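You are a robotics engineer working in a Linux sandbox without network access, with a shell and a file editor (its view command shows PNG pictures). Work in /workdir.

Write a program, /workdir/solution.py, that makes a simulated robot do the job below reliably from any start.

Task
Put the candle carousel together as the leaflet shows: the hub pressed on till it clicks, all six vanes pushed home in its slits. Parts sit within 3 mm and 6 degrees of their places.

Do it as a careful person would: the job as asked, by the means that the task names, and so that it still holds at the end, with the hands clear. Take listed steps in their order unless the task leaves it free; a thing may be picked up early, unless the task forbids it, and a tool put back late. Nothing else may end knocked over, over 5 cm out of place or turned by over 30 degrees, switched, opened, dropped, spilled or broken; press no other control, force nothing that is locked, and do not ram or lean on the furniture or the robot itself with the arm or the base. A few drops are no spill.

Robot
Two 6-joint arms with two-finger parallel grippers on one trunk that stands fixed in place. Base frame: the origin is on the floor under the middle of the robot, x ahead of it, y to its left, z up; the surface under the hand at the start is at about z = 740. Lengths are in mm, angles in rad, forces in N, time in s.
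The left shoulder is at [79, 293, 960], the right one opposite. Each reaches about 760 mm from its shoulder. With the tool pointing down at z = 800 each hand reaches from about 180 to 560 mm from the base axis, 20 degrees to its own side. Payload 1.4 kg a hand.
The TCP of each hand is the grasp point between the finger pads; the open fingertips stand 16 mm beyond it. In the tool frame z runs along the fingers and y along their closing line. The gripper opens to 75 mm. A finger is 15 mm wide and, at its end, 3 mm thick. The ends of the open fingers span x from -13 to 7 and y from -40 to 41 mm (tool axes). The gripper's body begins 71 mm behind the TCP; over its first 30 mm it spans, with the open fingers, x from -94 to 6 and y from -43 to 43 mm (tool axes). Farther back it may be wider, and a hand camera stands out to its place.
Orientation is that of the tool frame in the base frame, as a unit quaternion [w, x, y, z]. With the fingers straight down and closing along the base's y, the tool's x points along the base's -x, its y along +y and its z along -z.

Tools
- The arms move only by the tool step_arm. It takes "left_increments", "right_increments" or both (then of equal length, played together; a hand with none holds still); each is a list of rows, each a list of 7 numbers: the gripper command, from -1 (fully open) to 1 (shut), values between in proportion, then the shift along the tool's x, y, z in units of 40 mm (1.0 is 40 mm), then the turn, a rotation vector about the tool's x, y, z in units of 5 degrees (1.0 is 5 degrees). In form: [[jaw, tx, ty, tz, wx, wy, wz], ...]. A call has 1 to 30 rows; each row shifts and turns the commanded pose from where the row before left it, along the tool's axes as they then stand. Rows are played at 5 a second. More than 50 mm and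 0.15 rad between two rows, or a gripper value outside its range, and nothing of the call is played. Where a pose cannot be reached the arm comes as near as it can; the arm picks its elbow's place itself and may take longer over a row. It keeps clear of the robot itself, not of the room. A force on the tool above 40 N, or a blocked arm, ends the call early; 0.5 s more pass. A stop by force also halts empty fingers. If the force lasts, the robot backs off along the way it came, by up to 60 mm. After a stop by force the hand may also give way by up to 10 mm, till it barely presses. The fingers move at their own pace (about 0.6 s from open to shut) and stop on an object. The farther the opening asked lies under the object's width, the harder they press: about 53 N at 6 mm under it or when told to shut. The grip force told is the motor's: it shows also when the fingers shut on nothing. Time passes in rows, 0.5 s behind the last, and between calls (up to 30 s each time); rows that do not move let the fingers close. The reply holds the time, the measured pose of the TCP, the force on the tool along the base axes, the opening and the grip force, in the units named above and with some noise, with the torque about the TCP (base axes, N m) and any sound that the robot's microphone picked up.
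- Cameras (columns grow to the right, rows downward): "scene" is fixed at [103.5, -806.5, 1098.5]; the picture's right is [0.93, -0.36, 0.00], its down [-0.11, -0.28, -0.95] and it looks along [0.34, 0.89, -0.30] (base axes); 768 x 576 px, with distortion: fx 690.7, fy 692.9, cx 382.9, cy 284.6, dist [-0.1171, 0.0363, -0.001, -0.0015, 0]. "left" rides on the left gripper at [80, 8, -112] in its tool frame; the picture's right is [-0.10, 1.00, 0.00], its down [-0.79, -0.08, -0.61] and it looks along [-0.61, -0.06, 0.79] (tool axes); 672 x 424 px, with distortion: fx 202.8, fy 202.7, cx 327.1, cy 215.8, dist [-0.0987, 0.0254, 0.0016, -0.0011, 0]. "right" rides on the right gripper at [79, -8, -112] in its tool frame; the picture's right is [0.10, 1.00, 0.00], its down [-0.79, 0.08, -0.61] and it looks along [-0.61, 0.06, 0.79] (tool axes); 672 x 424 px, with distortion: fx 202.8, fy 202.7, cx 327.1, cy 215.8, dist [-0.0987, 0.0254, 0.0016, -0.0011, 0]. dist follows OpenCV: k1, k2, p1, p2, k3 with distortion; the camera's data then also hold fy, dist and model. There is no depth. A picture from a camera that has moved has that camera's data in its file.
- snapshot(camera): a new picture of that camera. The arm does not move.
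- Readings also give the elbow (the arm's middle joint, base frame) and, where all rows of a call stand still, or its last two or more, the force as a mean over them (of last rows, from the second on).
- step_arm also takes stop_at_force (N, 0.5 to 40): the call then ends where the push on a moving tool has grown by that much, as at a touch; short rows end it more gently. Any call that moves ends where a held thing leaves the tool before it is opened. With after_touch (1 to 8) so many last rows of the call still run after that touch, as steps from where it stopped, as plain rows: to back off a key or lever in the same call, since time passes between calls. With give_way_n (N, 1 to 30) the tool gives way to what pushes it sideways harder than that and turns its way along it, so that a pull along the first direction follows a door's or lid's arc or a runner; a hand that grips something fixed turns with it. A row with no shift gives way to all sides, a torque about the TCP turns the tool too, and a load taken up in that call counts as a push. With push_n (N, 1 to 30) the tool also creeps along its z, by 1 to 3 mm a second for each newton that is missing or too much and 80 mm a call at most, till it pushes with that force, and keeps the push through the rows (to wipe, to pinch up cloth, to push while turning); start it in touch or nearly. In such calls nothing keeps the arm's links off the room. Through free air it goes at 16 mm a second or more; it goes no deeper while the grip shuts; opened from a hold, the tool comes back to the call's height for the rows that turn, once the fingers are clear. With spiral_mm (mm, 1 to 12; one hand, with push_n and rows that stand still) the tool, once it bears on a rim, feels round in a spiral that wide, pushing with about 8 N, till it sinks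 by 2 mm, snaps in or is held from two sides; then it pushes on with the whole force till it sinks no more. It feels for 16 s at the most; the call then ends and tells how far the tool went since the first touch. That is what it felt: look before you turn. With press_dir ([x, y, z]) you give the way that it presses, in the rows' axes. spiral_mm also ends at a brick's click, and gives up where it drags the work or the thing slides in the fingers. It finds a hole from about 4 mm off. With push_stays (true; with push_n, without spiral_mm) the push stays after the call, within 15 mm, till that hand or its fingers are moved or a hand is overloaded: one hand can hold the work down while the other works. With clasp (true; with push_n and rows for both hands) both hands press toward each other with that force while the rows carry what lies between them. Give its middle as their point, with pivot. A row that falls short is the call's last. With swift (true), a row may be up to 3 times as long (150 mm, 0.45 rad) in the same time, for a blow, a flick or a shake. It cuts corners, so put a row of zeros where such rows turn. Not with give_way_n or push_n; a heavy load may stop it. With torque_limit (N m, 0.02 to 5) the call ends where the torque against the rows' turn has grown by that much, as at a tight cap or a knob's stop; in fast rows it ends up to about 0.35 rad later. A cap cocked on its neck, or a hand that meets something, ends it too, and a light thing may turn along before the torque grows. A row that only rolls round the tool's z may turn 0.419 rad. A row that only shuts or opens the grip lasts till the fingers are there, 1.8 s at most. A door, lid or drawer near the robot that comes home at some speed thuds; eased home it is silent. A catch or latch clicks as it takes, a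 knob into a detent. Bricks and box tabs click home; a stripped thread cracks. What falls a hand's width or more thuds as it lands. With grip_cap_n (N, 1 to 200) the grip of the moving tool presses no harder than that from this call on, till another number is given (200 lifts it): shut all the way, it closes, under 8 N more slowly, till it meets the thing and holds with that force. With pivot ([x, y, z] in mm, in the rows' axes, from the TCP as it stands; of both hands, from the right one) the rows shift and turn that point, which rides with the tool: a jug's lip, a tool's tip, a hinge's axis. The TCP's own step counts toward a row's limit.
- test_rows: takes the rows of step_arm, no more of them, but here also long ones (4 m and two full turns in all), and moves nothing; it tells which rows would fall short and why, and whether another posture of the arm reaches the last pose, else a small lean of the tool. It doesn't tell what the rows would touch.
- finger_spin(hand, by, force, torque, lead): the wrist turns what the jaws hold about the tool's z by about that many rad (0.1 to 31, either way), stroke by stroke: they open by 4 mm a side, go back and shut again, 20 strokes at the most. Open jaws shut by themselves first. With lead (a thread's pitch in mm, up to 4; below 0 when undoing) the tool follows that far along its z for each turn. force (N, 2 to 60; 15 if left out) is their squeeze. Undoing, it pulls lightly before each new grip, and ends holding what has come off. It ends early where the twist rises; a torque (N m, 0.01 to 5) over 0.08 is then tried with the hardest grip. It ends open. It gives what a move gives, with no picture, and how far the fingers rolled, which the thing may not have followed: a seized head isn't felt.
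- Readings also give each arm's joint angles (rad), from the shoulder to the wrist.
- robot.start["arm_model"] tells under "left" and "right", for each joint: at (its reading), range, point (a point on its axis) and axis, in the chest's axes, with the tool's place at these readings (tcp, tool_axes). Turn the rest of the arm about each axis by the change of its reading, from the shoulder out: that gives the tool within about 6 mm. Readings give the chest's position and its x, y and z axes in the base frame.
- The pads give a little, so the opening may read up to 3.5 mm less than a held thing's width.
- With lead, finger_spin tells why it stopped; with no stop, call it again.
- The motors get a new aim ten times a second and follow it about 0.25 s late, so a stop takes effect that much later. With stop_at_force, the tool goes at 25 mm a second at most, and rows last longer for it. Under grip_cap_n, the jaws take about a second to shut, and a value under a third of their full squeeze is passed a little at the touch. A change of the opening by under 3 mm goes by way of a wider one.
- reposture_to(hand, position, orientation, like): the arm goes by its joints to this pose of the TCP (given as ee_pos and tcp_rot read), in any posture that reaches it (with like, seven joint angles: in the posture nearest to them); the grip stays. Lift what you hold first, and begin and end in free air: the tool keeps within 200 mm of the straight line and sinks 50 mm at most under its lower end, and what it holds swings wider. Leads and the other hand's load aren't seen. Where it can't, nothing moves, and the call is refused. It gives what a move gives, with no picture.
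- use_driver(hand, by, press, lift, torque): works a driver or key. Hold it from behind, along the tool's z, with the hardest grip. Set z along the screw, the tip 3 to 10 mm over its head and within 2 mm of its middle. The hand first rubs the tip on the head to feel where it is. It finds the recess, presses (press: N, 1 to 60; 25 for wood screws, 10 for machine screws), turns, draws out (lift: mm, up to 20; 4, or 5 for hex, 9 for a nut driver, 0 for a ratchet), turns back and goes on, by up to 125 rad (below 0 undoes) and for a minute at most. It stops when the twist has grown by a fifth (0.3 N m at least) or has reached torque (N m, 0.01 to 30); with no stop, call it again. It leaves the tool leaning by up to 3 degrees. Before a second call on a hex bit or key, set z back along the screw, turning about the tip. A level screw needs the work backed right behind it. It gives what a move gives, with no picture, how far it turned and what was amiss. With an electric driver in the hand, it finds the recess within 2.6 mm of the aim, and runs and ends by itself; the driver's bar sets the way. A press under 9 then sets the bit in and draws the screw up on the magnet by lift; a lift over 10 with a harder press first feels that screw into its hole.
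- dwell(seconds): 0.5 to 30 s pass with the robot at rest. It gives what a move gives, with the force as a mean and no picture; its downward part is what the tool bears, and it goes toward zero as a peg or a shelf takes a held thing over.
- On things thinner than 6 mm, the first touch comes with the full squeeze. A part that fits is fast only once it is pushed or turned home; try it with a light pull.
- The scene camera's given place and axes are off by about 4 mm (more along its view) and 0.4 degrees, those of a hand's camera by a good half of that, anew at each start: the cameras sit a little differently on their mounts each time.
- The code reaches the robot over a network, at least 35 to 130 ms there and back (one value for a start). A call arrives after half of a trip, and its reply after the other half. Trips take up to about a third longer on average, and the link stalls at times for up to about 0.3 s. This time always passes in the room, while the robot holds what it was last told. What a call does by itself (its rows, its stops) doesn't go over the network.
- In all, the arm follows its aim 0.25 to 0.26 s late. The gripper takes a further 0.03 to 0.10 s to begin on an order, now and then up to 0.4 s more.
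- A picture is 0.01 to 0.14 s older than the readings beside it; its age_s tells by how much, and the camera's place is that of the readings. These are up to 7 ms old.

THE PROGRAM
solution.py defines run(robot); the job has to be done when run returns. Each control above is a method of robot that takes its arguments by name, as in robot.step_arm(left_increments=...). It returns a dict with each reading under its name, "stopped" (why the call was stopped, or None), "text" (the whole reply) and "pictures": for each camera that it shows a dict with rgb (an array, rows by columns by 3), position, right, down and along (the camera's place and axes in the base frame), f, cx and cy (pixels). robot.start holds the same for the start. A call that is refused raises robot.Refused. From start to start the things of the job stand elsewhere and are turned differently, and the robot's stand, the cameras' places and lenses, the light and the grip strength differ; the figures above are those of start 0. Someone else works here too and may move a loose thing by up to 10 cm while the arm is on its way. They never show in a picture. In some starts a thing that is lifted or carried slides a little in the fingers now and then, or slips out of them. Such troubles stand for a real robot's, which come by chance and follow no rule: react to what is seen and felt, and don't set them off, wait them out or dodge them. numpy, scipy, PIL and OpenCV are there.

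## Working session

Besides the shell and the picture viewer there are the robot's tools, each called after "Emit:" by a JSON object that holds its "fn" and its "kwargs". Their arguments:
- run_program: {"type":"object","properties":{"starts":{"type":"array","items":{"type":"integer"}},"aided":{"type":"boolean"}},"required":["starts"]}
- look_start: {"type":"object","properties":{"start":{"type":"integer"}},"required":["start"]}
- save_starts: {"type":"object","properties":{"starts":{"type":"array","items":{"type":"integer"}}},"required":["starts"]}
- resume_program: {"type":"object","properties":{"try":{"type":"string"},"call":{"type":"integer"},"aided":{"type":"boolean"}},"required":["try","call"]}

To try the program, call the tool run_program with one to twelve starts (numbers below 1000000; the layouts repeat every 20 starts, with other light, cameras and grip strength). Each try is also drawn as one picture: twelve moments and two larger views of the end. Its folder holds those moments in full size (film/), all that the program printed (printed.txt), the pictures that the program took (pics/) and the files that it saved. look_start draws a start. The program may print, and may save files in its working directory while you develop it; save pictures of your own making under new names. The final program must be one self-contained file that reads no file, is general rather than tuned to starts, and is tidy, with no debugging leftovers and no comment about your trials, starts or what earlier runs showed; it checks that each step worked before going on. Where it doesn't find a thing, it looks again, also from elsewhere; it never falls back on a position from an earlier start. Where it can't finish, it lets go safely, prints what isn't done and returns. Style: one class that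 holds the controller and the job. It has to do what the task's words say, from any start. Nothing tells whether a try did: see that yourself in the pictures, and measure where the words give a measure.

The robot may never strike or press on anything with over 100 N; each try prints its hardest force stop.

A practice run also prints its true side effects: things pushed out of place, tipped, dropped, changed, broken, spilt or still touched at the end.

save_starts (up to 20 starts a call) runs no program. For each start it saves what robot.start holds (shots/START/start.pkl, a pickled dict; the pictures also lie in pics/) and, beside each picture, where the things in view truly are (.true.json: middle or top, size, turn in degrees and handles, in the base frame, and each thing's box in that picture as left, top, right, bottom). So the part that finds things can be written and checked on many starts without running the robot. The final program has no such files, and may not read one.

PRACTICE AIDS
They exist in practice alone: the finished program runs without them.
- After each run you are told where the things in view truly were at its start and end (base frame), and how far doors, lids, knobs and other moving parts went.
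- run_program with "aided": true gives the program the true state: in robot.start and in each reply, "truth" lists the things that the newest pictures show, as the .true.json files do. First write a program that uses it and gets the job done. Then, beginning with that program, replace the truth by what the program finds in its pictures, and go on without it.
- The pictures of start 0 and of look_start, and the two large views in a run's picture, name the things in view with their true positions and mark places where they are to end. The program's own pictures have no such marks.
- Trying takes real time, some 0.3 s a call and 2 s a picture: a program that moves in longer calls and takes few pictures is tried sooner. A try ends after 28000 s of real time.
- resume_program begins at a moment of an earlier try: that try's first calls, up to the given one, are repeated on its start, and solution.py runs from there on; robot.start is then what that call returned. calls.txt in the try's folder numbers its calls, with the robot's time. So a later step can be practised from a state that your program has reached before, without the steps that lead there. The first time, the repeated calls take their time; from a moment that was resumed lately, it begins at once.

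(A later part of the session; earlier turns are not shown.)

Emit:
{"fn": "run_program", "kwargs": {"starts": [136,137,138,139,140,141,142,143,144,145,146,147], "aided": true}}

```text
start 136: the program ran to its end; ended at 1199 s after 767 calls; force stops 0; side effects: none; picture: runs/020_start136/film.png
truly, at the start (base frame, mm): carousel base middle [394.0, 53.0, 758.0], turned -80.0 degrees; tree spindle middle [516.0, 322.0, 834.0], turned -101.0 degrees; carousel arch middle [587.0, 268.0, 824.0], turned -101.0 degrees; finial middle [400.0, 248.0, 773.0], turned -101.0 degrees; small candle middle [422.0, 361.0, 780.0], turned -101.0 degrees; small candle middle [411.0, 305.0, 780.0], turned -101.0 degrees; carousel vane middle [321.0, -211.0, 762.0], turned -79.0 degrees; carousel vane middle [336.0, -318.0, 762.0], turned -82.0 degrees; carousel vane middle [383.0, -202.0, 762.0], turned -81.0 degrees; carousel vane middle [402.0, -308.0, 762.0], turned -78.0 degrees; carousel vane middle [445.0, -192.0, 762.0], turned -83.0 degrees; carousel vane middle [464.0, -299.0, 762.0], turned -80.0 degrees; slotted hub middle [484.0, 237.0, 774.0], turned -101.0 degrees; vane rest middle [392.0, -257.0, 750.0], turned -81.0 degrees; carousel parts block middle [494.0, 286.0, 751.0], turned -101.0 degrees
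truly, at the end (base frame, mm): carousel base middle [395.0, 53.0, 758.0], turned -80.0 degrees; tree spindle middle [395.0, 53.0, 835.0], turned -160.0 degrees; carousel arch middle [395.0, 53.0, 824.0], turned -80.0 degrees; finial middle [395.0, 52.0, 946.0], turned -130.0 degrees; small candle middle [332.0, 42.0, 794.0], turned -144.0 degrees; small candle middle [458.0, 64.0, 794.0], turned 141.0 degrees; carousel vane middle [344.0, 36.0, 919.0], turned -164.0 degrees; carousel vane middle [446.0, 68.0, 919.0], turned 16.0 degrees; carousel vane middle [356.0, 88.0, 919.0], turned 136.0 degrees; carousel vane middle [434.0, 16.0, 919.0], turned -44.0 degrees; carousel vane middle [406.0, 104.0, 920.0], turned 77.0 degrees; carousel vane middle [384.0, 1.0, 919.0], turned -103.0 degrees; slotted hub middle [395.0, 52.0, 923.0], turned -161.0 degrees; vane rest middle [392.0, -257.0, 750.0], turned -81.0 degrees; carousel parts block middle [494.0, 286.0, 751.0], turned -101.0 degrees
The carousel is together.
calls 767 sim 1199.3 real 1716

start 137: the program ran to its end; ended at 1192 s after 834 calls; force stops 0; side effects: none; picture: runs/020_start137/film.png
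truly, at the start (base frame, mm): carousel base middle [430.0, 8.0, 758.0], turned -90.0 degrees; tree spindle middle [497.0, 301.0, 834.0], turned -73.0 degrees; carousel arch middle [585.0, 286.0, 824.0], turned -73.0 degrees; finial middle [428.0, 181.0, 773.0], turned -73.0 degrees; small candle middle [395.0, 291.0, 780.0], turned -73.0 degrees; small candle middle [412.0, 237.0, 780.0], turned -73.0 degrees; carousel vane middle [455.0, -184.0, 762.0], turned -81.0 degrees; carousel vane middle [466.0, -291.0, 762.0], turned -84.0 degrees; carousel vane middle [517.0, -176.0, 762.0], turned -83.0 degrees; carousel vane middle [532.0, -283.0, 762.0], turned -80.0 degrees; carousel vane middle [579.0, -168.0, 762.0], turned -85.0 degrees; carousel vane middle [594.0, -275.0, 762.0], turned -82.0 degrees; slotted hub middle [508.0, 211.0, 774.0], turned -73.0 degrees; carousel parts block middle [494.0, 259.0, 751.0], turned -73.0 degrees; vane rest middle [524.0, -232.0, 750.0], turned -83.0 degrees
truly, at the end (base frame, mm): carousel base middle [430.0, 8.0, 758.0], turned -90.0 degrees; tree spindle middle [430.0, 8.0, 835.0], turned 176.0 degrees; carousel arch middle [430.0, 8.0, 824.0], turned -90.0 degrees; finial middle [430.0, 7.0, 946.0], turned -94.0 degrees; small candle middle [366.0, 8.0, 794.0], turned -105.0 degrees; small candle middle [494.0, 9.0, 794.0], turned 167.0 degrees; carousel vane middle [377.0, 13.0, 919.0], turned 172.0 degrees; carousel vane middle [483.0, 1.0, 919.0], turned -7.0 degrees; carousel vane middle [409.0, 56.0, 919.0], turned 113.0 degrees; carousel vane middle [451.0, -42.0, 919.0], turned -67.0 degrees; carousel vane middle [460.0, 51.0, 920.0], turned 55.0 degrees; carousel vane middle [399.0, -36.0, 919.0],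 turned -127.0 degrees; slotted hub middle [430.0, 7.0, 923.0], turned 176.0 degrees; carousel parts block middle [494.0, 259.0, 751.0], turned -73.0 degrees; vane rest middle [526.0, -232.0, 750.0], turned -83.0 degrees
The carousel is together.
calls 834 sim 1192.3 real 1703

start 138: the program ran to its end; ended at 1265 s after 902 calls; force stops 0; side effects: none; picture: runs/020_start138/film.png
truly, at the start (base frame, mm): carousel base middle [471.0, 61.0, 758.0], turned -97.0 degrees; tree spindle middle [502.0, 315.0, 834.0], turned -92.0 degrees; carousel arch middle [581.0, 272.0, 824.0], turned -92.0 degrees; finial middle [399.0, 223.0, 773.0], turned -92.0 degrees; small candle middle [403.0, 338.0, 780.0], turned -92.0 degrees; small candle middle [401.0, 281.0, 780.0], turned -92.0 degrees; carousel vane middle [353.0, -177.0, 762.0], turned -81.0 degrees; carousel vane middle [364.0, -285.0, 762.0], turned -84.0 degrees; carousel vane middle [415.0, -170.0, 762.0], turned -83.0 degrees; carousel vane middle [431.0, -277.0, 762.0], turned -80.0 degrees; carousel vane middle [477.0, -162.0, 762.0], turned -85.0 degrees; carousel vane middle [493.0, -269.0, 762.0], turned -82.0 degrees; slotted hub middle [484.0, 225.0, 774.0], turned -92.0 degrees; carousel parts block middle [486.0, 275.0, 751.0], turned -92.0 degrees; vane rest middle [422.0, -226.0, 750.0], turned -83.0 degrees
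truly, at the end (base frame, mm): carousel base middle [472.0, 61.0, 758.0], turned -97.0 degrees; tree spindle middle [471.0, 61.0, 835.0], turned 129.0 degrees; carousel arch middle [472.0, 61.0, 824.0], turned -97.0 degrees; finial middle [471.0, 61.0, 946.0], turned -114.0 degrees; small candle middle [408.0, 69.0, 794.0], turned -103.0 degrees; small candle middle [535.0, 53.0, 794.0], turned 174.0 degrees; carousel vane middle [418.0, 54.0, 919.0], turned -174.0 degrees; carousel vane middle [524.0, 68.0, 919.0], turned 6.0 degrees; carousel vane middle [439.0, 103.0, 919.0], turned 126.0 degrees; carousel vane middle [504.0, 19.0, 919.0], turned -54.0 degrees; carousel vane middle [491.0, 110.0, 920.0], turned 67.0 degrees; carousel vane middle [451.0, 12.0, 919.0], turned -113.0 degrees; slotted hub middle [471.0, 61.0, 923.0], turned 129.0 degrees; vane rest middle [423.0, -225.0, 750.0], turned -83.0 degrees; carousel parts block middle [486.0, 275.0, 751.0], turned -91.0 degrees
The carousel is together.
calls 902 sim 1265.3 real 1681

start 139: the program ran to its end; ended at 1362 s after 932 calls; force stops 1, the hardest at 40 N; side effects: none; picture: runs/020_start139/film.png
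truly, at the start (base frame, mm): carousel base middle [446.0, 19.0, 758.0], turned -81.0 degrees; tree spindle middle [414.0, 322.0, 834.0], turned -124.0 degrees; carousel arch middle [458.0, 245.0, 824.0], turned -124.0 degrees; finial middle [278.0, 299.0, 773.0], turned -124.0 degrees; small candle middle [342.0, 395.0, 780.0], turned -124.0 degrees; small candle middle [310.0, 347.0, 780.0], turned -124.0 degrees; carousel vane middle [361.0, -227.0, 762.0], turned -67.0 degrees; carousel vane middle [399.0, -329.0, 762.0], turned -70.0 degrees; carousel vane middle [420.0, -205.0, 762.0], turned -69.0 degrees; carousel vane middle [461.0, -304.0, 762.0], turned -66.0 degrees; carousel vane middle [478.0, -182.0, 762.0], turned -71.0 degrees; carousel vane middle [519.0, -282.0, 762.0], turned -68.0 degrees; slotted hub middle [351.0, 256.0, 774.0], turned -124.0 degrees; carousel parts block middle [379.0, 298.0, 751.0], turned -124.0 degrees; vane rest middle [440.0, -257.0, 750.0], turned -69.0 degrees; candle carousel leaflet middle [709.0, 23.0, 873.0], turned -97.0 degrees
truly, at the end (base frame, mm): carousel base middle [446.0, 19.0, 758.0], turned -81.0 degrees; tree spindle middle [446.0, 18.0, 835.0], turned 104.0 degrees; carousel arch middle [446.0, 19.0, 824.0], turned 99.0 degrees; finial middle [446.0, 18.0, 946.0], turned -88.0 degrees; small candle middle [383.0, 8.0, 794.0], turned 144.0 degrees; small candle middle [510.0, 29.0, 794.0], turned 69.0 degrees; carousel vane middle [395.0, 34.0, 919.0], turned 161.0 degrees; carousel vane middle [497.0, 2.0, 919.0], turned -19.0 degrees; carousel vane middle [434.0, 70.0, 919.0], turned 101.0 degrees; carousel vane middle [457.0, -34.0, 919.0], turned -79.0 degrees; carousel vane middle [485.0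, 54.0, 920.0], turned 42.0 degrees; carousel vane middle [407.0, -18.0, 919.0], turned -138.0 degrees; slotted hub middle [446.0, 18.0, 923.0], turned 44.0 degrees; carousel parts block middle [379.0, 297.0, 751.0], turned -124.0 degrees; vane rest middle [442.0, -257.0, 750.0], turned -68.0 degrees
Looking again: the hub is not where it was.
Looking again: a move was stopped: stopped in row 3 (right hand): the force on the tool passed its limit at 40 N (the readings are from after the stop); the commanded pose is now the measured one.
Looking again: the right hand cannot reach that far.
Looking again: the right hand has no free way.
The carousel is together.
calls 932 sim 1362.0 real 1748

start 140: the program ran to its end; ended at 1208 s after 808 calls; force stops 0; side effects: none; picture: runs/020_start140/film.png
truly, at the start (base frame, mm): carousel base middle [414.0, 26.0, 758.0], turned -96.0 degrees; tree spindle middle [408.0, 312.0, 834.0], turned -98.0 degrees; carousel arch middle [482.0, 261.0, 824.0], turned -98.0 degrees; finial middle [296.0, 232.0, 773.0], turned -98.0 degrees; small candle middle [312.0, 346.0, 780.0], turned -98.0 degrees; small candle middle [304.0, 289.0, 780.0], turned -98.0 degrees; carousel vane middle [355.0, -182.0, 762.0], turned -99.0 degrees; carousel vane middle [332.0, -288.0, 762.0], turned -102.0 degrees; carousel vane middle [417.0, -194.0, 762.0], turned -101.0 degrees; carousel vane middle [398.0, -301.0, 762.0], turned -98.0 degrees; carousel vane middle [478.0, -206.0, 762.0], turned -103.0 degrees; carousel vane middle [460.0, -313.0, 762.0], turned -100.0 degrees; slotted hub middle [381.0, 225.0, 774.0], turned -98.0 degrees; vane rest middle [406.0, -250.0, 750.0], turned -101.0 degrees;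 carousel parts block middle [388.0, 274.0, 751.0], turned -98.0 degrees
truly, at the end (base frame, mm): carousel base middle [414.0, 26.0, 758.0], turned -96.0 degrees; tree spindle middle [414.0, 25.0, 835.0], turned 135.0 degrees; carousel arch middle [414.0, 26.0, 824.0], turned 83.0 degrees; finial middle [414.0, 25.0, 946.0], turned -104.0 degrees; small candle middle [350.0, 33.0, 794.0], turned 158.0 degrees; small candle middle [478.0, 18.0, 794.0], turned -145.0 degrees; carousel vane middle [362.0, 14.0, 919.0], turned -169.0 degrees; carousel vane middle [466.0, 37.0, 919.0], turned 11.0 degrees; carousel vane middle [378.0, 64.0, 919.0], turned 132.0 degrees; carousel vane middle [450.0, -14.0, 919.0], turned -48.0 degrees; carousel vane middle [430.0, 76.0, 920.0], turned 72.0 degrees; carousel vane middle [399.0, -26.0, 920.0], turned -108.0 degrees; slotted hub middle [414.0, 25.0, 923.0], turned 135.0 degrees; carousel parts block middle [388.0, 274.0, 751.0], turned -98.0 degrees; vane rest middle [406.0, -250.0, 750.0], turned -101.0 degrees
The carousel is together.
calls 808 sim 1208.2 real 1704

start 141: the program ran to its end; ended at 1434 s after 963 calls; force stops 0; side effects: none; picture: runs/020_start141/film.png
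truly, at the start (base frame, mm): carousel base middle [466.0, 33.0, 758.0], turned -108.0 degrees; tree spindle middle [393.0, 345.0, 834.0], turned -77.0 degrees; carousel arch middle [480.0, 324.0, 824.0], turned -77.0 degrees; finial middle [317.0, 231.0, 773.0], turned -77.0 degrees; small candle middle [291.0, 343.0, 780.0], turned -77.0 degrees; small candle middle [304.0, 287.0, 780.0], turned -77.0 degrees; carousel vane middle [385.0, -170.0, 762.0], turned -111.0 degrees; carousel vane middle [341.0, -269.0, 762.0], turned -114.0 degrees; carousel vane middle [442.0, -194.0, 762.0], turned -113.0 degrees; carousel vane middle [403.0, -294.0, 762.0], turned -110.0 degrees; carousel vane middle [500.0, -218.0, 762.0], turned -115.0 degrees; carousel vane middle [461.0, -318.0, 762.0], turned -112.0 degrees; slotted hub middle [398.0, 254.0, 774.0], turned -77.0 degrees; carousel parts block middle [387.0, 303.0, 751.0], turned -77.0 degrees; vane rest middle [421.0, -246.0, 750.0], turned -113.0 degrees
truly, at the end (base frame, mm): carousel base middle [466.0, 33.0, 758.0], turned -108.0 degrees; tree spindle middle [467.0, 33.0, 835.0], turned -178.0 degrees; carousel arch middle [466.0, 33.0, 824.0], turned -108.0 degrees; finial middle [467.0, 33.0, 946.0], turned -73.0 degrees; small candle middle [406.0, 52.0, 794.0], turned -138.0 degrees; small candle middle [527.0, 13.0, 794.0], turned -111.0 degrees; carousel vane middle [414.0, 33.0, 919.0], turned 179.0 degrees; carousel vane middle [520.0, 33.0, 919.0], turned -1.0 degrees; carousel vane middle [440.0, 79.0, 919.0], turned 119.0 degrees; carousel vane middle [494.0, -13.0, 919.0], turned -61.0 degrees; carousel vane middle [493.0, 79.0, 919.0], turned 61.0 degrees; carousel vane middle [441.0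, -13.0, 920.0], turned -120.0 degrees; slotted hub middle [467.0, 33.0, 923.0], turned -118.0 degrees; carousel parts block middle [387.0, 303.0, 751.0], turned -77.0 degrees; vane rest middle [422.0, -246.0, 750.0], turned -113.0 degrees
Looking again: the hub cannot be brought to its place.
The carousel is together.
calls 963 sim 1434.1 real 1810

start 142: the program ran to its end; ended at 1447 s after 1028 calls; force stops 1, the hardest at 44 N; side effects: none; picture: runs/020_start142/film.png
truly, at the start (base frame, mm): carousel base middle [429.0, 68.0, 758.0], turned -79.0 degrees; tree spindle middle [500.0, 349.0, 834.0], turned -96.0 degrees; carousel arch middle [575.0, 301.0, 824.0], turned -96.0 degrees; finial middle [390.0, 265.0, 773.0], turned -96.0 degrees; small candle middle [402.0, 380.0, 780.0], turned -96.0 degrees; small candle middle [396.0, 323.0, 780.0], turned -96.0 degrees; carousel vane middle [383.0, -172.0, 762.0], turned -115.0 degrees; carousel vane middle [332.0, -267.0, 762.0], turned -118.0 degrees; carousel vane middle [439.0, -200.0, 762.0], turned -117.0 degrees; carousel vane middle [392.0, -297.0, 762.0], turned -114.0 degrees; carousel vane middle [494.0, -229.0, 762.0], turned -119.0 degrees; carousel vane middle [447.0, -326.0, 762.0], turned -116.0 degrees; slotted hub middle [475.0, 261.0, 774.0], turned -96.0 degrees; vane rest middle [413.0, -251.0, 750.0], turned -117.0 degrees; carousel parts block middle [481.0, 311.0, 751.0], turned -96.0 degrees
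truly, at the end (base frame, mm): carousel base middle [429.0, 68.0, 758.0], turned -79.0 degrees; tree spindle middle [429.0, 68.0, 835.0], turned 133.0 degrees; carousel arch middle [429.0, 68.0, 824.0], turned -79.0 degrees; finial middle [429.0, 68.0, 946.0], turned -123.0 degrees; small candle middle [367.0, 55.0, 794.0], turned -119.0 degrees; small candle middle [491.0, 80.0, 794.0], turned 121.0 degrees; carousel vane middle [377.0, 59.0, 919.0], turned -170.0 degrees; carousel vane middle [481.0, 78.0, 919.0], turned 10.0 degrees; carousel vane middle [394.0, 109.0, 919.0], turned 130.0 degrees; carousel vane middle [464.0, 28.0, 919.0], turned -50.0 degrees; carousel vane middle [447.0, 119.0, 919.0], turned 70.0 degrees; carousel vane middle [412.0, 18.0, 920.0], turned -110.0 degrees; slotted hub middle [429.0, 69.0, 923.0], turned 133.0 degrees; vane rest middle [417.0, -249.0, 750.0], turned -117.0 degrees; carousel parts block middle [481.0, 311.0, 751.0], turned -96.0 degrees
Looking again: a move was stopped: stopped in row 3 (right hand): the force on the tool passed its limit at 44 N (the readings are from after the stop); the commanded pose is now the measured one.
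The carousel is together.
calls 1028 sim 1446.9 real 1872

start 143: the program ran to its end; ended at 1263 s after 865 calls; force stops 0; side effects: none; picture: runs/020_start143/film.png
truly, at the start (base frame, mm): carousel base middle [449.0, 48.0, 758.0], turned -81.0 degrees; tree spindle middle [393.0, 324.0, 834.0], turned -80.0 degrees; carousel arch middle [479.0, 299.0, 824.0], turned -80.0 degrees; finial middle [312.0, 212.0, 773.0], turned -80.0 degrees; small candle middle [291.0, 325.0, 780.0], turned -80.0 degrees; small candle middle [301.0, 269.0, 780.0], turned -80.0 degrees; carousel vane middle [414.0, -162.0, 762.0], turned -102.0 degrees; carousel vane middle [385.0, -266.0, 762.0], turned -105.0 degrees; carousel vane middle [474.0, -177.0, 762.0], turned -104.0 degrees; carousel vane middle [450.0, -282.0, 762.0], turned -101.0 degrees; carousel vane middle [535.0, -193.0, 762.0], turned -106.0 degrees; carousel vane middle [510.0, -298.0, 762.0], turned -103.0 degrees; slotted hub middle [394.0, 233.0, 774.0], turned -80.0 degrees; carousel parts block middle [385.0, 282.0, 751.0], turned -80.0 degrees; vane rest middle [460.0, -232.0, 750.0], turned -104.0 degrees
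truly, at the end (base frame, mm): carousel base middle [449.0, 48.0, 758.0], turned -81.0 degrees; tree spindle middle [449.0, 48.0, 835.0], turned -173.0 degrees; carousel arch middle [449.0, 48.0, 824.0], turned -81.0 degrees; finial middle [449.0, 47.0, 946.0], turned -84.0 degrees; small candle middle [386.0, 38.0, 794.0], turned 165.0 degrees; small candle middle [512.0, 58.0, 794.0], turned -116.0 degrees; carousel vane middle [396.0, 43.0, 919.0], turned -177.0 degrees; carousel vane middle [502.0, 52.0, 919.0], turned 3.0 degrees; carousel vane middle [419.0, 91.0, 919.0], turned 123.0 degrees; carousel vane middle [479.0, 4.0, 919.0], turned -57.0 degrees; carousel vane middle [472.0, 96.0, 920.0], turned 64.0 degrees; carousel vane middle [427.0, -1.0, 919.0], turned -116.0 degrees; slotted hub middle [449.0, 47.0, 923.0], turned -174.0 degrees; carousel parts block middle [385.0, 282.0, 751.0], turned -80.0 degrees; vane rest middle [463.0, -231.0, 750.0], turned -104.0 degrees
The carousel is together.
calls 865 sim 1262.7 real 1613

start 144: the program ran to its end; ended at 1369 s after 951 calls; force stops 0; side effects: none; picture: runs/020_start144/film.png
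truly, at the start (base frame, mm): carousel base middle [442.0, 80.0, 758.0], turned -90.0 degrees; tree spindle middle [428.0, 332.0, 834.0], turned -96.0 degrees; carousel arch middle [503.0, 285.0, 824.0], turned -96.0 degrees; finial middle [319.0, 248.0, 773.0], turned -96.0 degrees; small candle middle [330.0, 362.0, 780.0], turned -96.0 degrees; small candle middle [325.0, 306.0, 780.0], turned -96.0 degrees; carousel vane middle [363.0, -82.0, 762.0], turned -98.0 degrees; carousel vane middle [343.0, -188.0, 762.0], turned -101.0 degrees; carousel vane middle [425.0, -92.0, 762.0], turned -100.0 degrees; carousel vane middle [409.0, -199.0, 762.0], turned -97.0 degrees; carousel vane middle [487.0, -103.0, 762.0], turned -102.0 degrees; carousel vane middle [471.0, -209.0, 762.0], turned -99.0 degrees; slotted hub middle [404.0, 244.0, 774.0], turned -96.0 degrees; carousel parts block middle [409.0, 294.0, 751.0], turned -96.0 degrees; vane rest middle [416.0, -148.0, 750.0], turned -100.0 degrees; candle carousel leaflet middle [756.0, 108.0, 873.0], turned -96.0 degrees
truly, at the end (base frame, mm): carousel base middle [442.0, 80.0, 758.0], turned -90.0 degrees; tree spindle middle [442.0, 80.0, 835.0], turned -176.0 degrees; carousel arch middle [442.0, 80.0, 824.0], turned 90.0 degrees; finial middle [441.0, 80.0, 946.0], turned -131.0 degrees; small candle middle [378.0, 80.0, 794.0], turned 160.0 degrees; small candle middle [505.0, 81.0, 794.0], turned 101.0 degrees; carousel vane middle [389.0, 78.0, 919.0], turned -179.0 degrees; carousel vane middle [495.0, 82.0, 919.0], turned 1.0 degrees; carousel vane middle [413.0, 125.0, 919.0], turned 121.0 degrees; carousel vane middle [470.0, 35.0, 919.0], turned -59.0 degrees; carousel vane middle [466.0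, 128.0, 919.0], turned 63.0 degrees; carousel vane middle [417.0, 33.0, 920.0], turned -118.0 degrees; slotted hub middle [442.0, 80.0, 923.0], turned -176.0 degrees; carousel parts block middle [409.0, 294.0, 751.0], turned -96.0 degrees; vane rest middle [419.0, -147.0, 750.0], turned -99.0 degrees
The carousel is together.
calls 951 sim 1368.5 real 1766

start 145: the program ran to its end; ended at 1230 s after 784 calls; force stops 0; side effects: none; picture: runs/020_start145/film.png
truly, at the start (base frame, mm): carousel base middle [398.0, 73.0, 758.0], turned -129.0 degrees; tree spindle middle [442.0, 361.0, 834.0], turned -79.0 degrees; carousel arch middle [528.0, 337.0, 824.0], turned -79.0 degrees; finial middle [361.0, 249.0, 773.0], turned -79.0 degrees; small candle middle [340.0, 363.0, 780.0], turned -79.0 degrees; small candle middle [350.0, 306.0, 780.0], turned -79.0 degrees; carousel vane middle [468.0, -126.0, 762.0], turned -97.0 degrees; carousel vane middle [449.0, -232.0, 762.0], turned -100.0 degrees; carousel vane middle [530.0, -136.0, 762.0], turned -99.0 degrees; carousel vane middle [515.0, -243.0, 762.0], turned -96.0 degrees; carousel vane middle [592.0, -145.0, 762.0], turned -101.0 degrees; carousel vane middle [577.0, -252.0, 762.0], turned -98.0 degrees; slotted hub middle [444.0, 270.0, 774.0], turned -79.0 degrees; carousel parts block middle [434.0, 319.0, 751.0], turned -79.0 degrees; vane rest middle [521.0, -191.0, 750.0], turned -99.0 degrees; candle carousel leaflet middle [758.0, 111.0, 873.0], turned -91.0 degrees
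truly, at the end (base frame, mm): carousel base middle [398.0, 73.0, 758.0], turned -129.0 degrees; tree spindle middle [398.0, 72.0, 835.0], turned -163.0 degrees; carousel arch middle [398.0, 73.0, 824.0], turned 51.0 degrees; finial middle [398.0, 72.0, 946.0], turned -119.0 degrees; small candle middle [349.0, 112.0, 794.0], turned -108.0 degrees; small candle middle [448.0, 32.0, 794.0], turned 127.0 degrees; carousel vane middle [346.0, 59.0, 919.0], turned -166.0 degrees; carousel vane middle [449.0, 86.0, 919.0], turned 14.0 degrees; carousel vane middle [360.0, 110.0, 919.0], turned 134.0 degrees; carousel vane middle [435.0, 34.0, 919.0], turned -46.0 degrees; carousel vane middle [412.0, 123.0, 920.0], turned 74.0 degrees; carousel vane middle [384.0, 21.0, 919.0], turned -106.0 degrees; slotted hub middle [398.0, 72.0, 923.0], turned -163.0 degrees; carousel parts block middle [434.0, 319.0, 751.0], turned -79.0 degrees; vane rest middle [521.0, -191.0, 750.0], turned -99.0 degrees
Looking again: the hub is not where it was.
The carousel is together.
calls 784 sim 1229.9 real 1576

start 146: the program ran to its end; ended at 1210 s after 831 calls; force stops 0; side effects: none; picture: runs/020_start146/film.png
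truly, at the start (base frame, mm): carousel base middle [426.0, 52.0, 758.0], turned -85.0 degrees; tree spindle middle [464.0, 325.0, 834.0], turned -81.0 degrees; carousel arch middle [549.0, 299.0, 824.0], turned -81.0 degrees; finial middle [380.0, 215.0, 773.0], turned -81.0 degrees; small candle middle [362.0, 329.0, 780.0], turned -81.0 degrees; small candle middle [371.0, 273.0, 780.0], turned -81.0 degrees; carousel vane middle [382.0, -140.0, 762.0], turned -95.0 degrees; carousel vane middle [367.0, -247.0, 762.0], turned -98.0 degrees; carousel vane middle [444.0, -147.0, 762.0], turned -97.0 degrees; carousel vane middle [433.0, -255.0, 762.0], turned -94.0 degrees; carousel vane middle [506.0, -155.0, 762.0], turned -99.0 degrees; carousel vane middle [496.0, -262.0, 762.0], turned -96.0 degrees; slotted hub middle [463.0, 234.0, 774.0], turned -81.0 degrees; carousel parts block middle [455.0, 284.0, 751.0], turned -81.0 degrees; vane rest middle [437.0, -203.0, 750.0], turned -97.0 degrees
truly, at the end (base frame, mm): carousel base middle [426.0, 52.0, 758.0], turned -85.0 degrees; tree spindle middle [426.0, 52.0, 835.0], turned -171.0 degrees; carousel arch middle [426.0, 52.0, 824.0], turned -85.0 degrees; finial middle [426.0, 51.0, 946.0], turned -95.0 degrees; small candle middle [362.0, 46.0, 794.0], turned -84.0 degrees; small candle middle [490.0, 58.0, 794.0], turned -144.0 degrees; carousel vane middle [374.0, 45.0, 919.0], turned -174.0 degrees; carousel vane middle [479.0, 58.0, 919.0], turned 6.0 degrees; carousel vane middle [394.0, 94.0, 919.0], turned 126.0 degrees; carousel vane middle [459.0, 9.0, 919.0], turned -54.0 degrees; carousel vane middle [446.0, 101.0, 920.0], turned 67.0 degrees; carousel vane middle [406.0, 2.0, 919.0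], turned -113.0 degrees; slotted hub middle [427.0, 51.0, 923.0], turned -171.0 degrees; carousel parts block middle [455.0, 284.0, 751.0], turned -81.0 degrees; vane rest middle [440.0, -203.0, 750.0], turned -97.0 degrees
The carousel is together.
calls 831 sim 1209.6 real 1684

start 147: the program ran to its end; ended at 1276 s after 905 calls; force stops 0; side effects: none; picture: runs/020_start147/film.png
truly, at the start (base frame, mm): carousel base middle [445.0, 57.0, 758.0], turned -100.0 degrees; tree spindle middle [466.0, 341.0, 834.0], turned -76.0 degrees; carousel arch middle [553.0, 322.0, 824.0], turned -76.0 degrees; finial middle [391.0, 225.0, 773.0], turned -76.0 degrees; small candle middle [364.0, 337.0, 780.0], turned -76.0 degrees; small candle middle [377.0, 282.0, 780.0], turned -76.0 degrees; carousel vane middle [360.0, -199.0, 762.0], turned -58.0 degrees; carousel vane middle [412.0, -294.0, 762.0], turned -61.0 degrees; carousel vane middle [414.0, -168.0, 762.0], turned -60.0 degrees; carousel vane middle [470.0, -260.0, 762.0], turned -57.0 degrees; carousel vane middle [468.0, -136.0, 762.0], turned -62.0 degrees; carousel vane middle [524.0, -228.0, 762.0], turned -59.0 degrees; slotted hub middle [472.0, 250.0, 774.0], turned -76.0 degrees; carousel parts block middle [461.0, 299.0, 751.0], turned -76.0 degrees; vane rest middle [442.0, -216.0, 750.0], turned -60.0 degrees
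truly, at the end (base frame, mm): carousel base middle [445.0, 57.0, 758.0], turned -100.0 degrees; tree spindle middle [448.0, 57.0, 835.0], turned -177.0 degrees; carousel arch middle [447.0, 57.0, 824.0], turned -100.0 degrees; finial middle [451.0, 57.0, 946.0], turned -100.0 degrees; small candle middle [382.0, 68.0, 794.0], turned -90.0 degrees; small candle middle [508.0, 47.0, 794.0], turned -145.0 degrees; carousel vane middle [397.0, 55.0, 921.0], turned -179.0 degrees; carousel vane middle [504.0, 58.0, 917.0], turned 0.0 degrees; carousel vane middle [422.0, 102.0, 920.0], turned 121.0 degrees; carousel vane middle [478.0, 12.0, 918.0], turned -60.0 degrees; carousel vane middle [474.0, 104.0, 919.0], turned 63.0 degrees; carousel vane middle [426.0, 10.0, 920.0], turned -119.0 degrees; slotted hub middle [450.0, 57.0, 923.0], turned -176.0 degrees; carousel parts block middle [461.0, 299.0, 751.0], turned -76.0 degrees; vane rest middle [443.0, -216.0, 750.0], turned -60.0 degrees
Not done: spindle.
calls 905 sim 1275.5 real 1670
```

```bash
cd /workdir; grep -n "def slit" -A6 src/1_geometry.py; for s in 136 137 143; do echo "#### $s"; grep "VARIANT\|   sq \|  before\|  after\|  entered\|  pushed\|  released\|at end" runs/020_start$s/log.txt | sed -E 's#/5[234]( |$)# #g; s/hub\[([0-9]+) +(-?[0-9]+) +([0-9]+)\]/h\1,\2 /' | cut -c1-175 | head -${N:-36}; done
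```

```text
206:def slit(k):
207-    """The mouth of a slit in the hub's frame: x points out, y runs along the slit."""
208-    return rz(60 * k) @ at(24, 0, 12) @ rx(35)
209-
210-
211-def kit_shapes():
212-    """The parts and their holders, each with its foot at the origin; a vane's foot is the end of its tab."""
#### 136
[0 t0] VARIANT D
[559 t761]   before h395,52 -161/0 -3/30 +0/27 -2/30 -2/30 -2/29 -3/30 
[571 t784]    sq h396,52 -161/1 -3/30 -1/28 -3/31 -3/30 -3/29 -3/29  r[+1.9 -0.6 -0.6] z7.9 l[+2.3 -0.6 +1.9] z5.3
[572 t789]    sq h395,52 -161/0 -3/31 -2/29 -2/30 -2/29 -2/29 -3/30  r[+2.0 -0.2 -1.3] z7.9 l[+0.9 +0.7 +1.8] z5.3
[573 t794]    sq h395,52 -161/0 -3/22 -2/30 -2/30 -3/22 -2/29 -3/30  r[+0.9 -0.6 -1.0] z16.5 l[+1.0 -0.5 +1.6] z13.2
[574 t798]    sq h395,52 -161/0 -3/24 -2/30 -2/30 -3/24 -2/29 -2/30  r[+1.0 -0.8 -0.6] z14.5 l[+1.1 -0.3 +1.4] z11.2
[575 t803]    sq h396,52 -161/0 -2/29 -2/30 -2/30 -2/30 -2/29 -2/30/55  r[+1.0 -1.8 -2.6] z14.5 l[+2.2 +0.8 +2.7] z11.2
[576 t808]    sq h396,52 -161/0 -2/29 -2/30 -2/30 -2/30 -2/29 -2/30/55  r[+2.3 -1.6 -3.7] z14.5 l[+0.9 +0.2 +3.5] z11.2
[580 t810]   after h396,52 -161/0 -2/29 -2/30 -2/30 -2/30 -2/29 -2/30/55 | 1:0.7/3.6/3.2(-2) 2:2.1/5.9/3.9(-2) 3:0.8/5.1/3.6(-2) 4:0.6/4.0/3.5(-2) 5:0.9/5.2/3.7(-2) 6:0.6/4.9/
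[580 t810]   before h396,52 -161/0 -2/29 -2/30 -2/30 -2/30 -2/29 -2/30/55
[598 t850]    sq h396,52 -160/0 -3/29 -3/30 -3/30 -3/30 -3/29 -3/30/55  l[+2.3 +0.0 +1.0] z7.9 r[+2.2 +0.5 -1.0] z6.4
[599 t855]    sq h395,52 -160/0 -3/29 -3/30 -2/31 -3/30 -3/29 -3/32  l[+1.2 +0.1 -1.0] z7.9 r[+1.1 +0.7 -0.6] z6.4
[600 t860]    sq h395,52 -160/0 -2/29 -2/30 -2/24 -2/29 -3/29 -3/24  l[+0.4 +0.0 -1.4] z16.7 r[+1.5 +0.6 +1.7] z14.6
[601 t864]    sq h395,52 -160/0 -2/29 -2/30 -2/24 -2/29 -2/29 -3/24  l[+0.6 -0.4 -0.3] z14.7 r[+1.0 +1.3 +3.7] z12.6
[602 t869]    sq h395,53 -160/0 -2/29 -2/29 -2/30 -2/30 -2/30 -2/29  l[-0.4 -0.9 -0.5] z14.7 r[+0.5 +2.4 +0.4] z12.6
[603 t874]    sq h396,53 -160/0 -2/29 -2/29 -2/29 -2/30 -2/30 -2/29  l[-2.0 -0.8 -0.1] z14.7 r[+1.9 +1.8 +3.2] z12.6
[607 t876]   after h396,53 -160/0 -2/29 -2/29 -2/29 -2/30 -2/30 -2/29 | 1:0.6/4.9/3.4(-2) 2:1.2/4.2/3.2(-2) 3:1.0/5.0/3.4(-2) 4:0.5/5.0/3.2(-2) 5:1.0/4.4/3.0(-2) 6:0.8/4.8/3.7
[607 t876]   before h396,53 -160/0 -2/29 -2/29 -2/29 -2/30 -2/30 -2/29 
[620 t903]    sq h396,53 -160/0 -2/29 -2/30 -2/30 -2/30 -2/29 -2/29  l[+0.9 -0.7 +0.4] z3.5 r[+2.6 +0.1 -0.5] z8.8
[621 t908]    sq h395,53 -160/0 -3/29 -3/30 -2/30 -2/30 -3/29 -2/29  l[+0.5 -0.8 +0.4] z3.5 r[+1.6 -0.7 -1.7] z8.8
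[622 t912]    sq h396,54 -159/0 -3/29 -4/23 -3/30 -3/30 -3/23 -3/29  l[+1.0 -1.1 -0.7] z11.4 r[+1.2 -0.1 -2.1] z16.6
[623 t917]    sq h396,54 -159/1 -3/28 -3/22 -3/30 -3/30 -3/25 -2/29  l[+1.2 -0.6 -1.4] z9.4 r[+1.0 +0.7 +0.1] z14.6
[624 t922]    sq h396,53 -159/0 -2/29 -2/29 -2/30 -2/30 -2/29 -2/29  l[-0.1 -1.6 -0.9] z9.4 r[+0.7 +0.1 -1.2] z14.6
[625 t926]    sq h396,53 -159/0 -2/29 -2/29 -2/30 -2/30 -2/29 -2/29  l[+0.4 -2.6 -1.0] z9.4 r[-0.6 +0.1 -1.4] z14.6
[632 t932]   after h396,53 -159/0 -2/29 -2/29 -2/30 -2/30 -2/29 -2/29 | 1:0.5/5.0/3.2(-2) 2:0.7/4.8/3.2(-2) 3:-0.0/4.7/2.9(-2) 4:0.5/4.6/3.5(-2) 5:0.8/5.1/3.0(-2) 6:0.3/4.4/3.
[669 t988]   entered h397,52 -159/1 -2/28 -2/30 -2/31 -2/31 -2/29 -2/28 
[672 t992]   pushed h397,52 -159/1 -2/28 -3/29 -2/30 -2/31 -2/29 -2/29 
[677 t1000]   released h395,52 -159/0 -3/30 -3/30 -3/30 -3/30 -3/29 -3/29 
[679 t1000]   before h395,52 -159/0 -3/30 -3/30 -3/30 -3/30 -3/29 -3/29 | 1:0.7/5.5/3.2(-3) 2:0.7/5.8/3.2(-3) 3:0.4/5.2/2.9(-3) 4:0.2/6.2/3.3(-3) 5:1.1/5.9/3.1(-3) 6:0.7/5.5/3
[692 t1026]   after h395,52 -159/0 -3/30 -3/30 -3/30 -3/30 -3/29 -3/29 | 1:0.8/5.3/3.2(-3) 2:0.7/5.4/3.3(-3) 3:0.7/5.5/3.3(-3) 4:0.0/5.3/3.4(-3) 5:0.6/5.5/3.0(-3) 6:0.8/5.3/3.
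[692 t1026]   after work h395,52 -159/0 -3/30 -3/30 -3/30 -3/30 -3/29 -3/29 | 1:0.8/5.3/3.2(-3) 2:0.7/5.4/3.3(-3) 3:0.7/5.5/3.3(-3) 4:0.0/5.3/3.4(-3) 5:0.6/5.5/3.0(-3) 6:0.8/5
[692 t1026] VARIANT A
[692 t1026]   before h395,52 -159/0 -3/30 -3/30 -3/30 -3/30 -3/29 -3/29 
[706 t1051]    sq h395,52 -159/0 -3/30 -3/30 -3/30 -3/29 -3/29 -3/29  r[+1.1 -0.8 +0.4] z8.4 l[+1.5 -0.6 +0.3] z7.2
[707 t1054]    sq h395,52 -160/0 -2/30 -3/31 -3/30 -3/26 -3/29 -3/30  r[+0.9 -1.3 -0.1] z8.4 l[+0.5 -1.6 +2.5] z7.2
[708 t1057]    sq h395,52 -160/0 -2/24 -3/31 -3/31 -2/26 -3/29 -3/30  r[+1.1 -1.4 -2.3] z17.8 l[+0.5 -0.9 +1.6] z16.4
#### 137
[0 t0] VARIANT C
[610 t765]   before h429,8 -180/0 -2/31 +4/23 -2/29 -2/29 -2/30/55 -2/30 
[628 t793]    sq h429,8 -180/0 -2/31 +4/24 -2/29 -2/29 -2/30 -2/30  r[+2.8 +0.0 +0.3] z7.6 l[+2.7 -0.7 +1.6] z4.7
[629 t798]    sq h430,6 179/1 -3/30 +2/26 -2/30 +1/27 -2/30/55 -2/29  r[+1.2 -0.6 +0.9] z7.6 l[+1.1 -1.0 +2.8] z4.7
[630 t802]    sq h429,3 178/2 -5/23 +1/28 -2/32 +6/23 -2/29 -2/27  r[+1.3 -1.0 -2.3] z18.7 l[-0.4 +0.2 -1.0] z15.3
[631 t807]    sq h430,3 178/2 -4/25 +0/30 -2/32 +5/23 -2/30/55 -2/27  r[+1.1 -0.7 +0.6] z12.2 l[+0.3 +0.1 +2.3] z8.8
[632 t811]    sq h430,7 -180/0 -2/29 -1/29 -2/30 -2/29 -3/30 -2/29  r[+1.3 +0.9 -3.3] z12.2 l[-0.6 -0.2 +1.4] z8.8
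[633 t816]    sq h429,7 -180/0 -2/29 -2/30 -2/30 -2/29 -3/30 -2/29  r[+0.4 +0.6 -3.5] z12.2 l[-2.9 -0.3 +2.9] z8.8
[640 t822]   after h429,7 -180/0 -2/29 -2/30 -2/30 -2/29 -3/30 -2/29 | 1:0.8/3.9/3.4(-2) 2:1.3/5.3/3.7(-2) 3:2.1/5.3/3.7(-3) 4:0.8/4.3/3.4(-2) 5:1.0/5.2/3.5(-2) 6:0.6/-2.7/2.9
[640 t822]   before h429,7 -180/0 -2/29 -2/30 -2/30 -2/29 -3/30 -2/29 
[656 t855]    sq h429,7 -180/1 -2/30 -2/30 -2/31 -2/29 -2/30 -2/29  l[+2.3 +0.7 +0.2] z8.6 r[+1.6 +0.4 -1.9] z6.9
[657 t860]    sq h430,8 180/0 -2/29 -2/29 -1/28 -2/29 -3/30 -3/30  l[+1.0 -0.5 -0.3] z8.6 r[+0.4 +2.3 +0.5] z6.9
[658 t864]    sq h429,7 180/0 -2/29 -2/30 -1/23 -2/29 -3/30 -4/22  l[+0.7 -1.9 -2.4] z19.5 r[+0.2 +1.7 -2.4] z17.8
[659 t869]    sq h429,7 180/1 -2/30 -2/30 -1/24 -2/29 -3/30 -4/24  l[+1.1 -1.6 +1.3] z13.0 r[-0.2 +0.8 +0.6] z11.3
[660 t873]    sq h429,8 179/0 -2/30 -2/30 -1/28 -2/29 -3/30 -2/29  l[+1.5 -3.2 -0.9] z13.0 r[-0.3 +0.6 -1.4] z11.3
[661 t878]    sq h429,8 180/0 -3/30 -3/30 -2/29 -3/29 -3/30 -3/29  l[-0.9 -1.3 -2.0] z13.0 r[-2.1 +1.0 -1.6] z11.3
[665 t880]   after h429,8 180/0 -3/30 -3/30 -2/29 -3/29 -3/30 -3/29 | 1:0.6/5.1/3.2(-3) 2:0.8/4.2/3.1(-3) 3:2.1/5.4/4.0(-3) 4:0.6/4.9/3.2(-3) 5:0.6/4.2/3.3(-2) 6:0.6/5.1/3.4(-
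[665 t880]   before h429,8 180/0 -3/30 -3/30 -2/29 -3/29 -3/30 -3/29 
[676 t903]    sq h428,7 180/1 -2/30 -3/29 -2/29 -2/29 -3/30/55 -2/29  l[+1.7 -0.1 +1.5] z6.6 r[+3.1 -0.7 -0.1] z8.1
[677 t907]    sq h428,8 180/1 -2/30 -2/30 -2/29 -2/28 -3/30 -2/30  l[-0.1 +0.8 +1.4] z6.6 r[+2.3 -1.2 -0.8] z8.1
[678 t912]    sq h431,8 -180/0 -2/29 -4/23 -2/30 -2/30 -1/24 -2/29  l[+0.5 +0.7 +0.6] z18.4 r[+0.9 -0.8 -2.0] z18.9
[679 t916]    sq h431,7 180/1 -3/28 -4/24 -3/30 -2/30 +0/23 -2/28  l[-0.2 +0.4 +3.0] z11.9 r[+1.9 -0.0 +0.7] z12.4
[680 t921]    sq h430,8 179/0 -2/29 -2/29 -2/30 -2/29 -1/28 -2/29  l[+0.2 -0.5 +1.9] z11.9 r[+1.4 +1.6 -0.7] z12.4
[681 t926]    sq h430,7 179/0 -2/29 -2/30 -2/30 -2/30 -1/29 -2/29  l[-1.8 -0.6 +1.5] z11.9 r[-0.0 +0.9 -2.2] z12.4
[685 t928]   after h430,7 179/0 -2/29 -2/30 -2/30 -2/30 -1/29 -2/29 | 1:0.5/5.1/3.3(-2) 2:0.7/5.1/3.3(-2) 3:0.8/4.1/3.3(-1) 4:0.5/4.9/3.5(-2) 5:0.7/4.8/3.7(-2) 6:0.4/4.5/3.2(-
[725 t984]   entered h432,7 179/1 -2/28 -2/29 -2/30 -2/31 -2/30 -2/29 
[730 t990]   pushed h431,7 179/1 -2/29 -2/29 -2/30 -2/30 -2/29 -2/29 
[732 t994]   released h430,7 180/0 -3/29 -3/30 -3/30 -3/30 -3/29 -3/29 
[734 t994]   before h430,7 180/0 -3/29 -3/30 -3/30 -3/30 -3/29 -3/29 | 1:0.7/5.1/3.6(-3) 2:0.7/5.6/3.5(-3) 3:0.6/4.5/3.5(-3) 4:0.7/5.2/3.5(-3) 5:0.7/5.5/3.6(-3) 6:1.1/5.0/3.6(
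[744 t1015]   after h430,7 180/0 -3/29 -3/30 -3/30 -3/30 -3/29 -3/29 | 1:0.8/5.2/3.4(-3) 2:0.9/5.9/3.7(-3) 3:0.9/5.3/3.4(-3) 4:0.7/5.2/3.5(-3) 5:0.9/5.4/3.3(-3) 6:1.0/5.2/3.7(
[744 t1015]   after work h430,7 180/0 -3/29 -3/30 -3/30 -3/30 -3/29 -3/29 | 1:0.8/5.2/3.4(-3) 2:0.9/5.9/3.7(-3) 3:0.9/5.3/3.4(-3) 4:0.7/5.2/3.5(-3) 5:0.9/5.4/3.3(-3) 6:1.0/5.2
[744 t1015] VARIANT A
[744 t1015]   before h430,7 180/0 -3/29 -3/30 -3/30 -3/30 -3/29 -3/29 
[761 t1041]    sq h431,7 179/0 -2/29 -3/30 -3/31 -2/30 -3/30 -3/29  r[+1.3 -1.2 -0.0] z8.5 l[+2.6 +0.3 +1.5] z3.7
[762 t1044]    sq h431,7 178/0 -2/29 -3/30 -3/31 -1/30 -3/30 -3/29  r[+0.5 -1.5 -0.8] z8.5 l[+1.9 -0.8 +1.1] z3.7
[763 t1047]    sq h431,7 178/1 -3/23 -3/30 -3/31 -1/22 -3/31 -3/30  r[+0.3 -2.3 -1.8] z17.9 l[+1.8 -1.6 +0.8] z13.1
#### 143
[0 t0] VARIANT B
[591 t744]   before h449,47 -168/0 -2/30/55 +2/26 -2/30 -2/30 -2/29 -2/29 
[612 t778]    sq h449,47 -168/0 -2/30 +1/27 -2/30 -3/29 -2/29 -2/29  r[+2.3 +0.1 -0.1] z7.9 l[+1.4 -0.0 +0.8] z3.3
[613 t783]    sq h449,47 -168/0 -3/30 -1/28 -3/30 -3/29 -3/29 -3/29  r[+2.0 +0.1 -1.3] z7.9 l[+1.3 -0.6 +0.9] z3.3
[614 t788]    sq h448,47 -168/0 -3/24 -2/29 -2/29 -3/23 -2/29 -2/30  r[+2.2 -1.1 -2.0] z15.7 l[+1.3 +0.7 +2.4] z10.3
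[615 t794]    sq h449,48 -168/0 -2/29 -2/30 -2/30 -2/29 -2/29 -2/30  r[+1.2 -2.0 -0.5] z15.2 l[+1.1 +0.6 +1.2] z9.8
[616 t799]    sq h449,48 -168/0 -2/29 -2/30 -2/30 -2/29 -2/29 -2/30  r[+1.6 -1.4 -1.7] z15.2 l[+0.8 -1.1 +2.9] z9.8
[620 t802]   after h449,48 -168/0 -2/29 -2/30 -2/30 -2/29 -2/29 -2/30 | 1:0.1/3.7/3.2(-2) 2:1.3/5.3/3.4(-2) 3:1.0/5.2/3.4(-2) 4:0.6/4.2/3.2(-2) 5:0.8/5.2/3.0(-2) 6:0.7/5.1/3.3
[620 t802]   before h449,48 -168/0 -2/29 -2/30 -2/30 -2/29 -2/29 -2/30 
[631 t832]    sq h448,48 -168/0 -2/30 -2/29 -2/28 -2/29 -2/29 -2/29  l[+2.1 +0.7 -0.3] z8.6 r[+1.0 +1.0 -1.1] z5.4
[632 t837]    sq h448,48 -168/0 -2/30 -2/30 -1/27 -2/29 -2/29 -2/30  l[+1.5 +1.7 -0.8] z8.6 r[+1.4 +1.7 +0.2] z5.4
[633 t843]    sq h449,47 -167/0 -2/29 -2/30 -1/23 -2/29 -3/29 -3/24  l[+1.6 +0.7 -1.4] z15.3 r[+1.6 +3.7 -0.4] z12.3
[634 t848]    sq h450,48 -167/0 -3/29 -3/29 -3/29 -3/30 -3/30 -3/29  l[-0.4 +1.1 +0.6] z14.8 r[+1.9 +3.5 +1.6] z11.8
[635 t854]    sq h450,48 -167/0 -3/29 -3/29 -3/29 -3/30 -3/30 -3/29  l[-0.2 +0.4 -1.1] z14.8 r[+1.8 +4.5 +1.3] z11.8
[639 t856]   after h450,48 -167/0 -3/29 -3/29 -3/29 -3/30 -3/30 -3/29 | 1:0.5/4.8/3.5(-3) 2:0.9/4.0/2.9(-3) 3:1.3/5.2/3.2(-3) 4:0.5/5.1/3.2(-3) 5:1.0/4.2/3.2(-3) 6:0.7/4.9/3.6
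[639 t856]   before h450,48 -167/0 -3/29 -3/29 -3/29 -3/30 -3/30 -3/29 
[648 t877]    sq h449,47 -167/0 -3/29 -3/30 -2/29 -3/29 -3/30 -3/29  l[+1.5 +0.4 -1.2] z8.3 r[+2.2 +0.8 +0.8] z9.0
[649 t883]    sq h448,47 -168/0 -2/30 -2/30 -2/30 -2/29 -2/29 -2/29  l[+0.5 +0.1 +0.0] z8.3 r[+2.2 -0.4 -0.5] z9.0
[650 t888]    sq h448,47 -168/1 -3/30 -2/24 -2/29 -2/29 -5/24 -3/29  l[+1.1 -2.7 +2.2] z14.8 r[+2.3 -1.2 -0.8] z15.8
[651 t894]    sq h446,47 -169/1 -2/31 -2/31 -2/30 -2/29 -3/26 -2/30  l[+0.6 -2.7 +2.1] z14.3 r[+2.8 -1.9 +0.5] z15.3
[652 t899]    sq h448,47 -169/0 -2/30 -2/30 -2/30 -2/29 -2/29 -2/29  l[+0.5 -2.5 +1.3] z14.3 r[+2.6 -2.4 -1.1] z15.3
[659 t905]   after h448,47 -169/0 -2/30 -2/30 -2/30 -2/29 -2/29 -2/29 | 1:0.5/4.9/3.6(-2) 2:0.6/4.9/3.3(-2) 3:0.7/3.9/2.9(-2) 4:0.8/4.5/3.1(-2) 5:1.0/4.7/3.2(-2) 6:0.6/4.6/3.4
[700 t963]   entered h449,47 -169/1 -2/29 -2/30 -2/30 -2/30 -2/29 -2/28 
[703 t967]   pushed h449,47 -169/0 -2/29 -2/30 -2/30 -2/29 -2/29 -2/29 
[705 t970]   released h449,47 -169/0 -2/30 -2/30 -2/30 -2/29 -2/29 -2/29 
[707 t970]   before h449,47 -169/0 -2/30 -2/30 -2/30 -2/29 -2/29 -2/29 | 1:0.8/5.4/3.5(-2) 2:0.8/5.5/3.3(-2) 3:0.6/4.5/2.9(-2) 4:0.8/5.5/3.4(-2) 5:1.1/5.4/3.5(-2) 6:1.2/5.5/3.
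[720 t994]   after h449,47 -169/0 -2/30 -2/30 -2/30 -2/29 -2/29 -2/29 | 1:0.9/5.5/3.5(-2) 2:0.7/5.5/3.4(-2) 3:0.9/5.1/3.2(-2) 4:1.4/5.2/3.8(-2) 5:1.0/5.6/3.2(-2) 6:1.0/5.5/3.6
[720 t994]   after work h449,47 -169/0 -2/30 -2/30 -2/30 -2/29 -2/29 -2/29 | 1:0.9/5.5/3.5(-2) 2:0.7/5.5/3.4(-2) 3:0.9/5.1/3.2(-2) 4:1.4/5.2/3.8(-2) 5:1.0/5.6/3.2(-2) 6:1.0/5.
[720 t994] VARIANT D
[720 t994]   before h449,47 -169/0 -2/30 -2/30 -2/30 -2/29 -2/29 -2/29 
[740 t1026]    sq h449,47 -169/0 -2/29 -3/30 -3/30 -2/29 -3/30 -3/30  r[+1.6 -0.8 -0.6] z8.6 l[+2.4 +0.1 -0.9] z5.3
[741 t1031]    sq h448,46 -170/1 -2/30 -3/31 -3/31 -1/27 -3/29 -3/30  r[+1.4 -1.6 -0.8] z8.6 l[+1.2 -0.6 +1.6] z5.3
[742 t1035]    sq h450,43 -171/2 -5/22 -3/32 -3/33 +3/28 -3/29 -3/28  r[-0.3 -3.2 -1.4] z16.6 l[+1.6 -1.5 +2.1] z13.1
[743 t1040]    sq h450,42 -172/2 -4/23 -3/32 -2/33 +5/26 -2/29 -3/28  r[-0.2 -2.3 -0.4] z14.6 l[+1.8 -1.1 +2.8] z11.1
[744 t1044]    sq h449,47 -172/0 -2/29 -3/30 -3/31 -2/29 -3/30 -3/30  r[+1.2 -1.6 -2.1] z14.6 l[+2.9 -2.5 +1.3] z11.1
[745 t1049]    sq h449,47 -172/0 -2/29 -3/30 -3/31 -2/29 -3/30 -3/30  r[+0.5 -1.8 -2.5] z14.6 l[+3.4 -2.8 +4.1] z11.1
```

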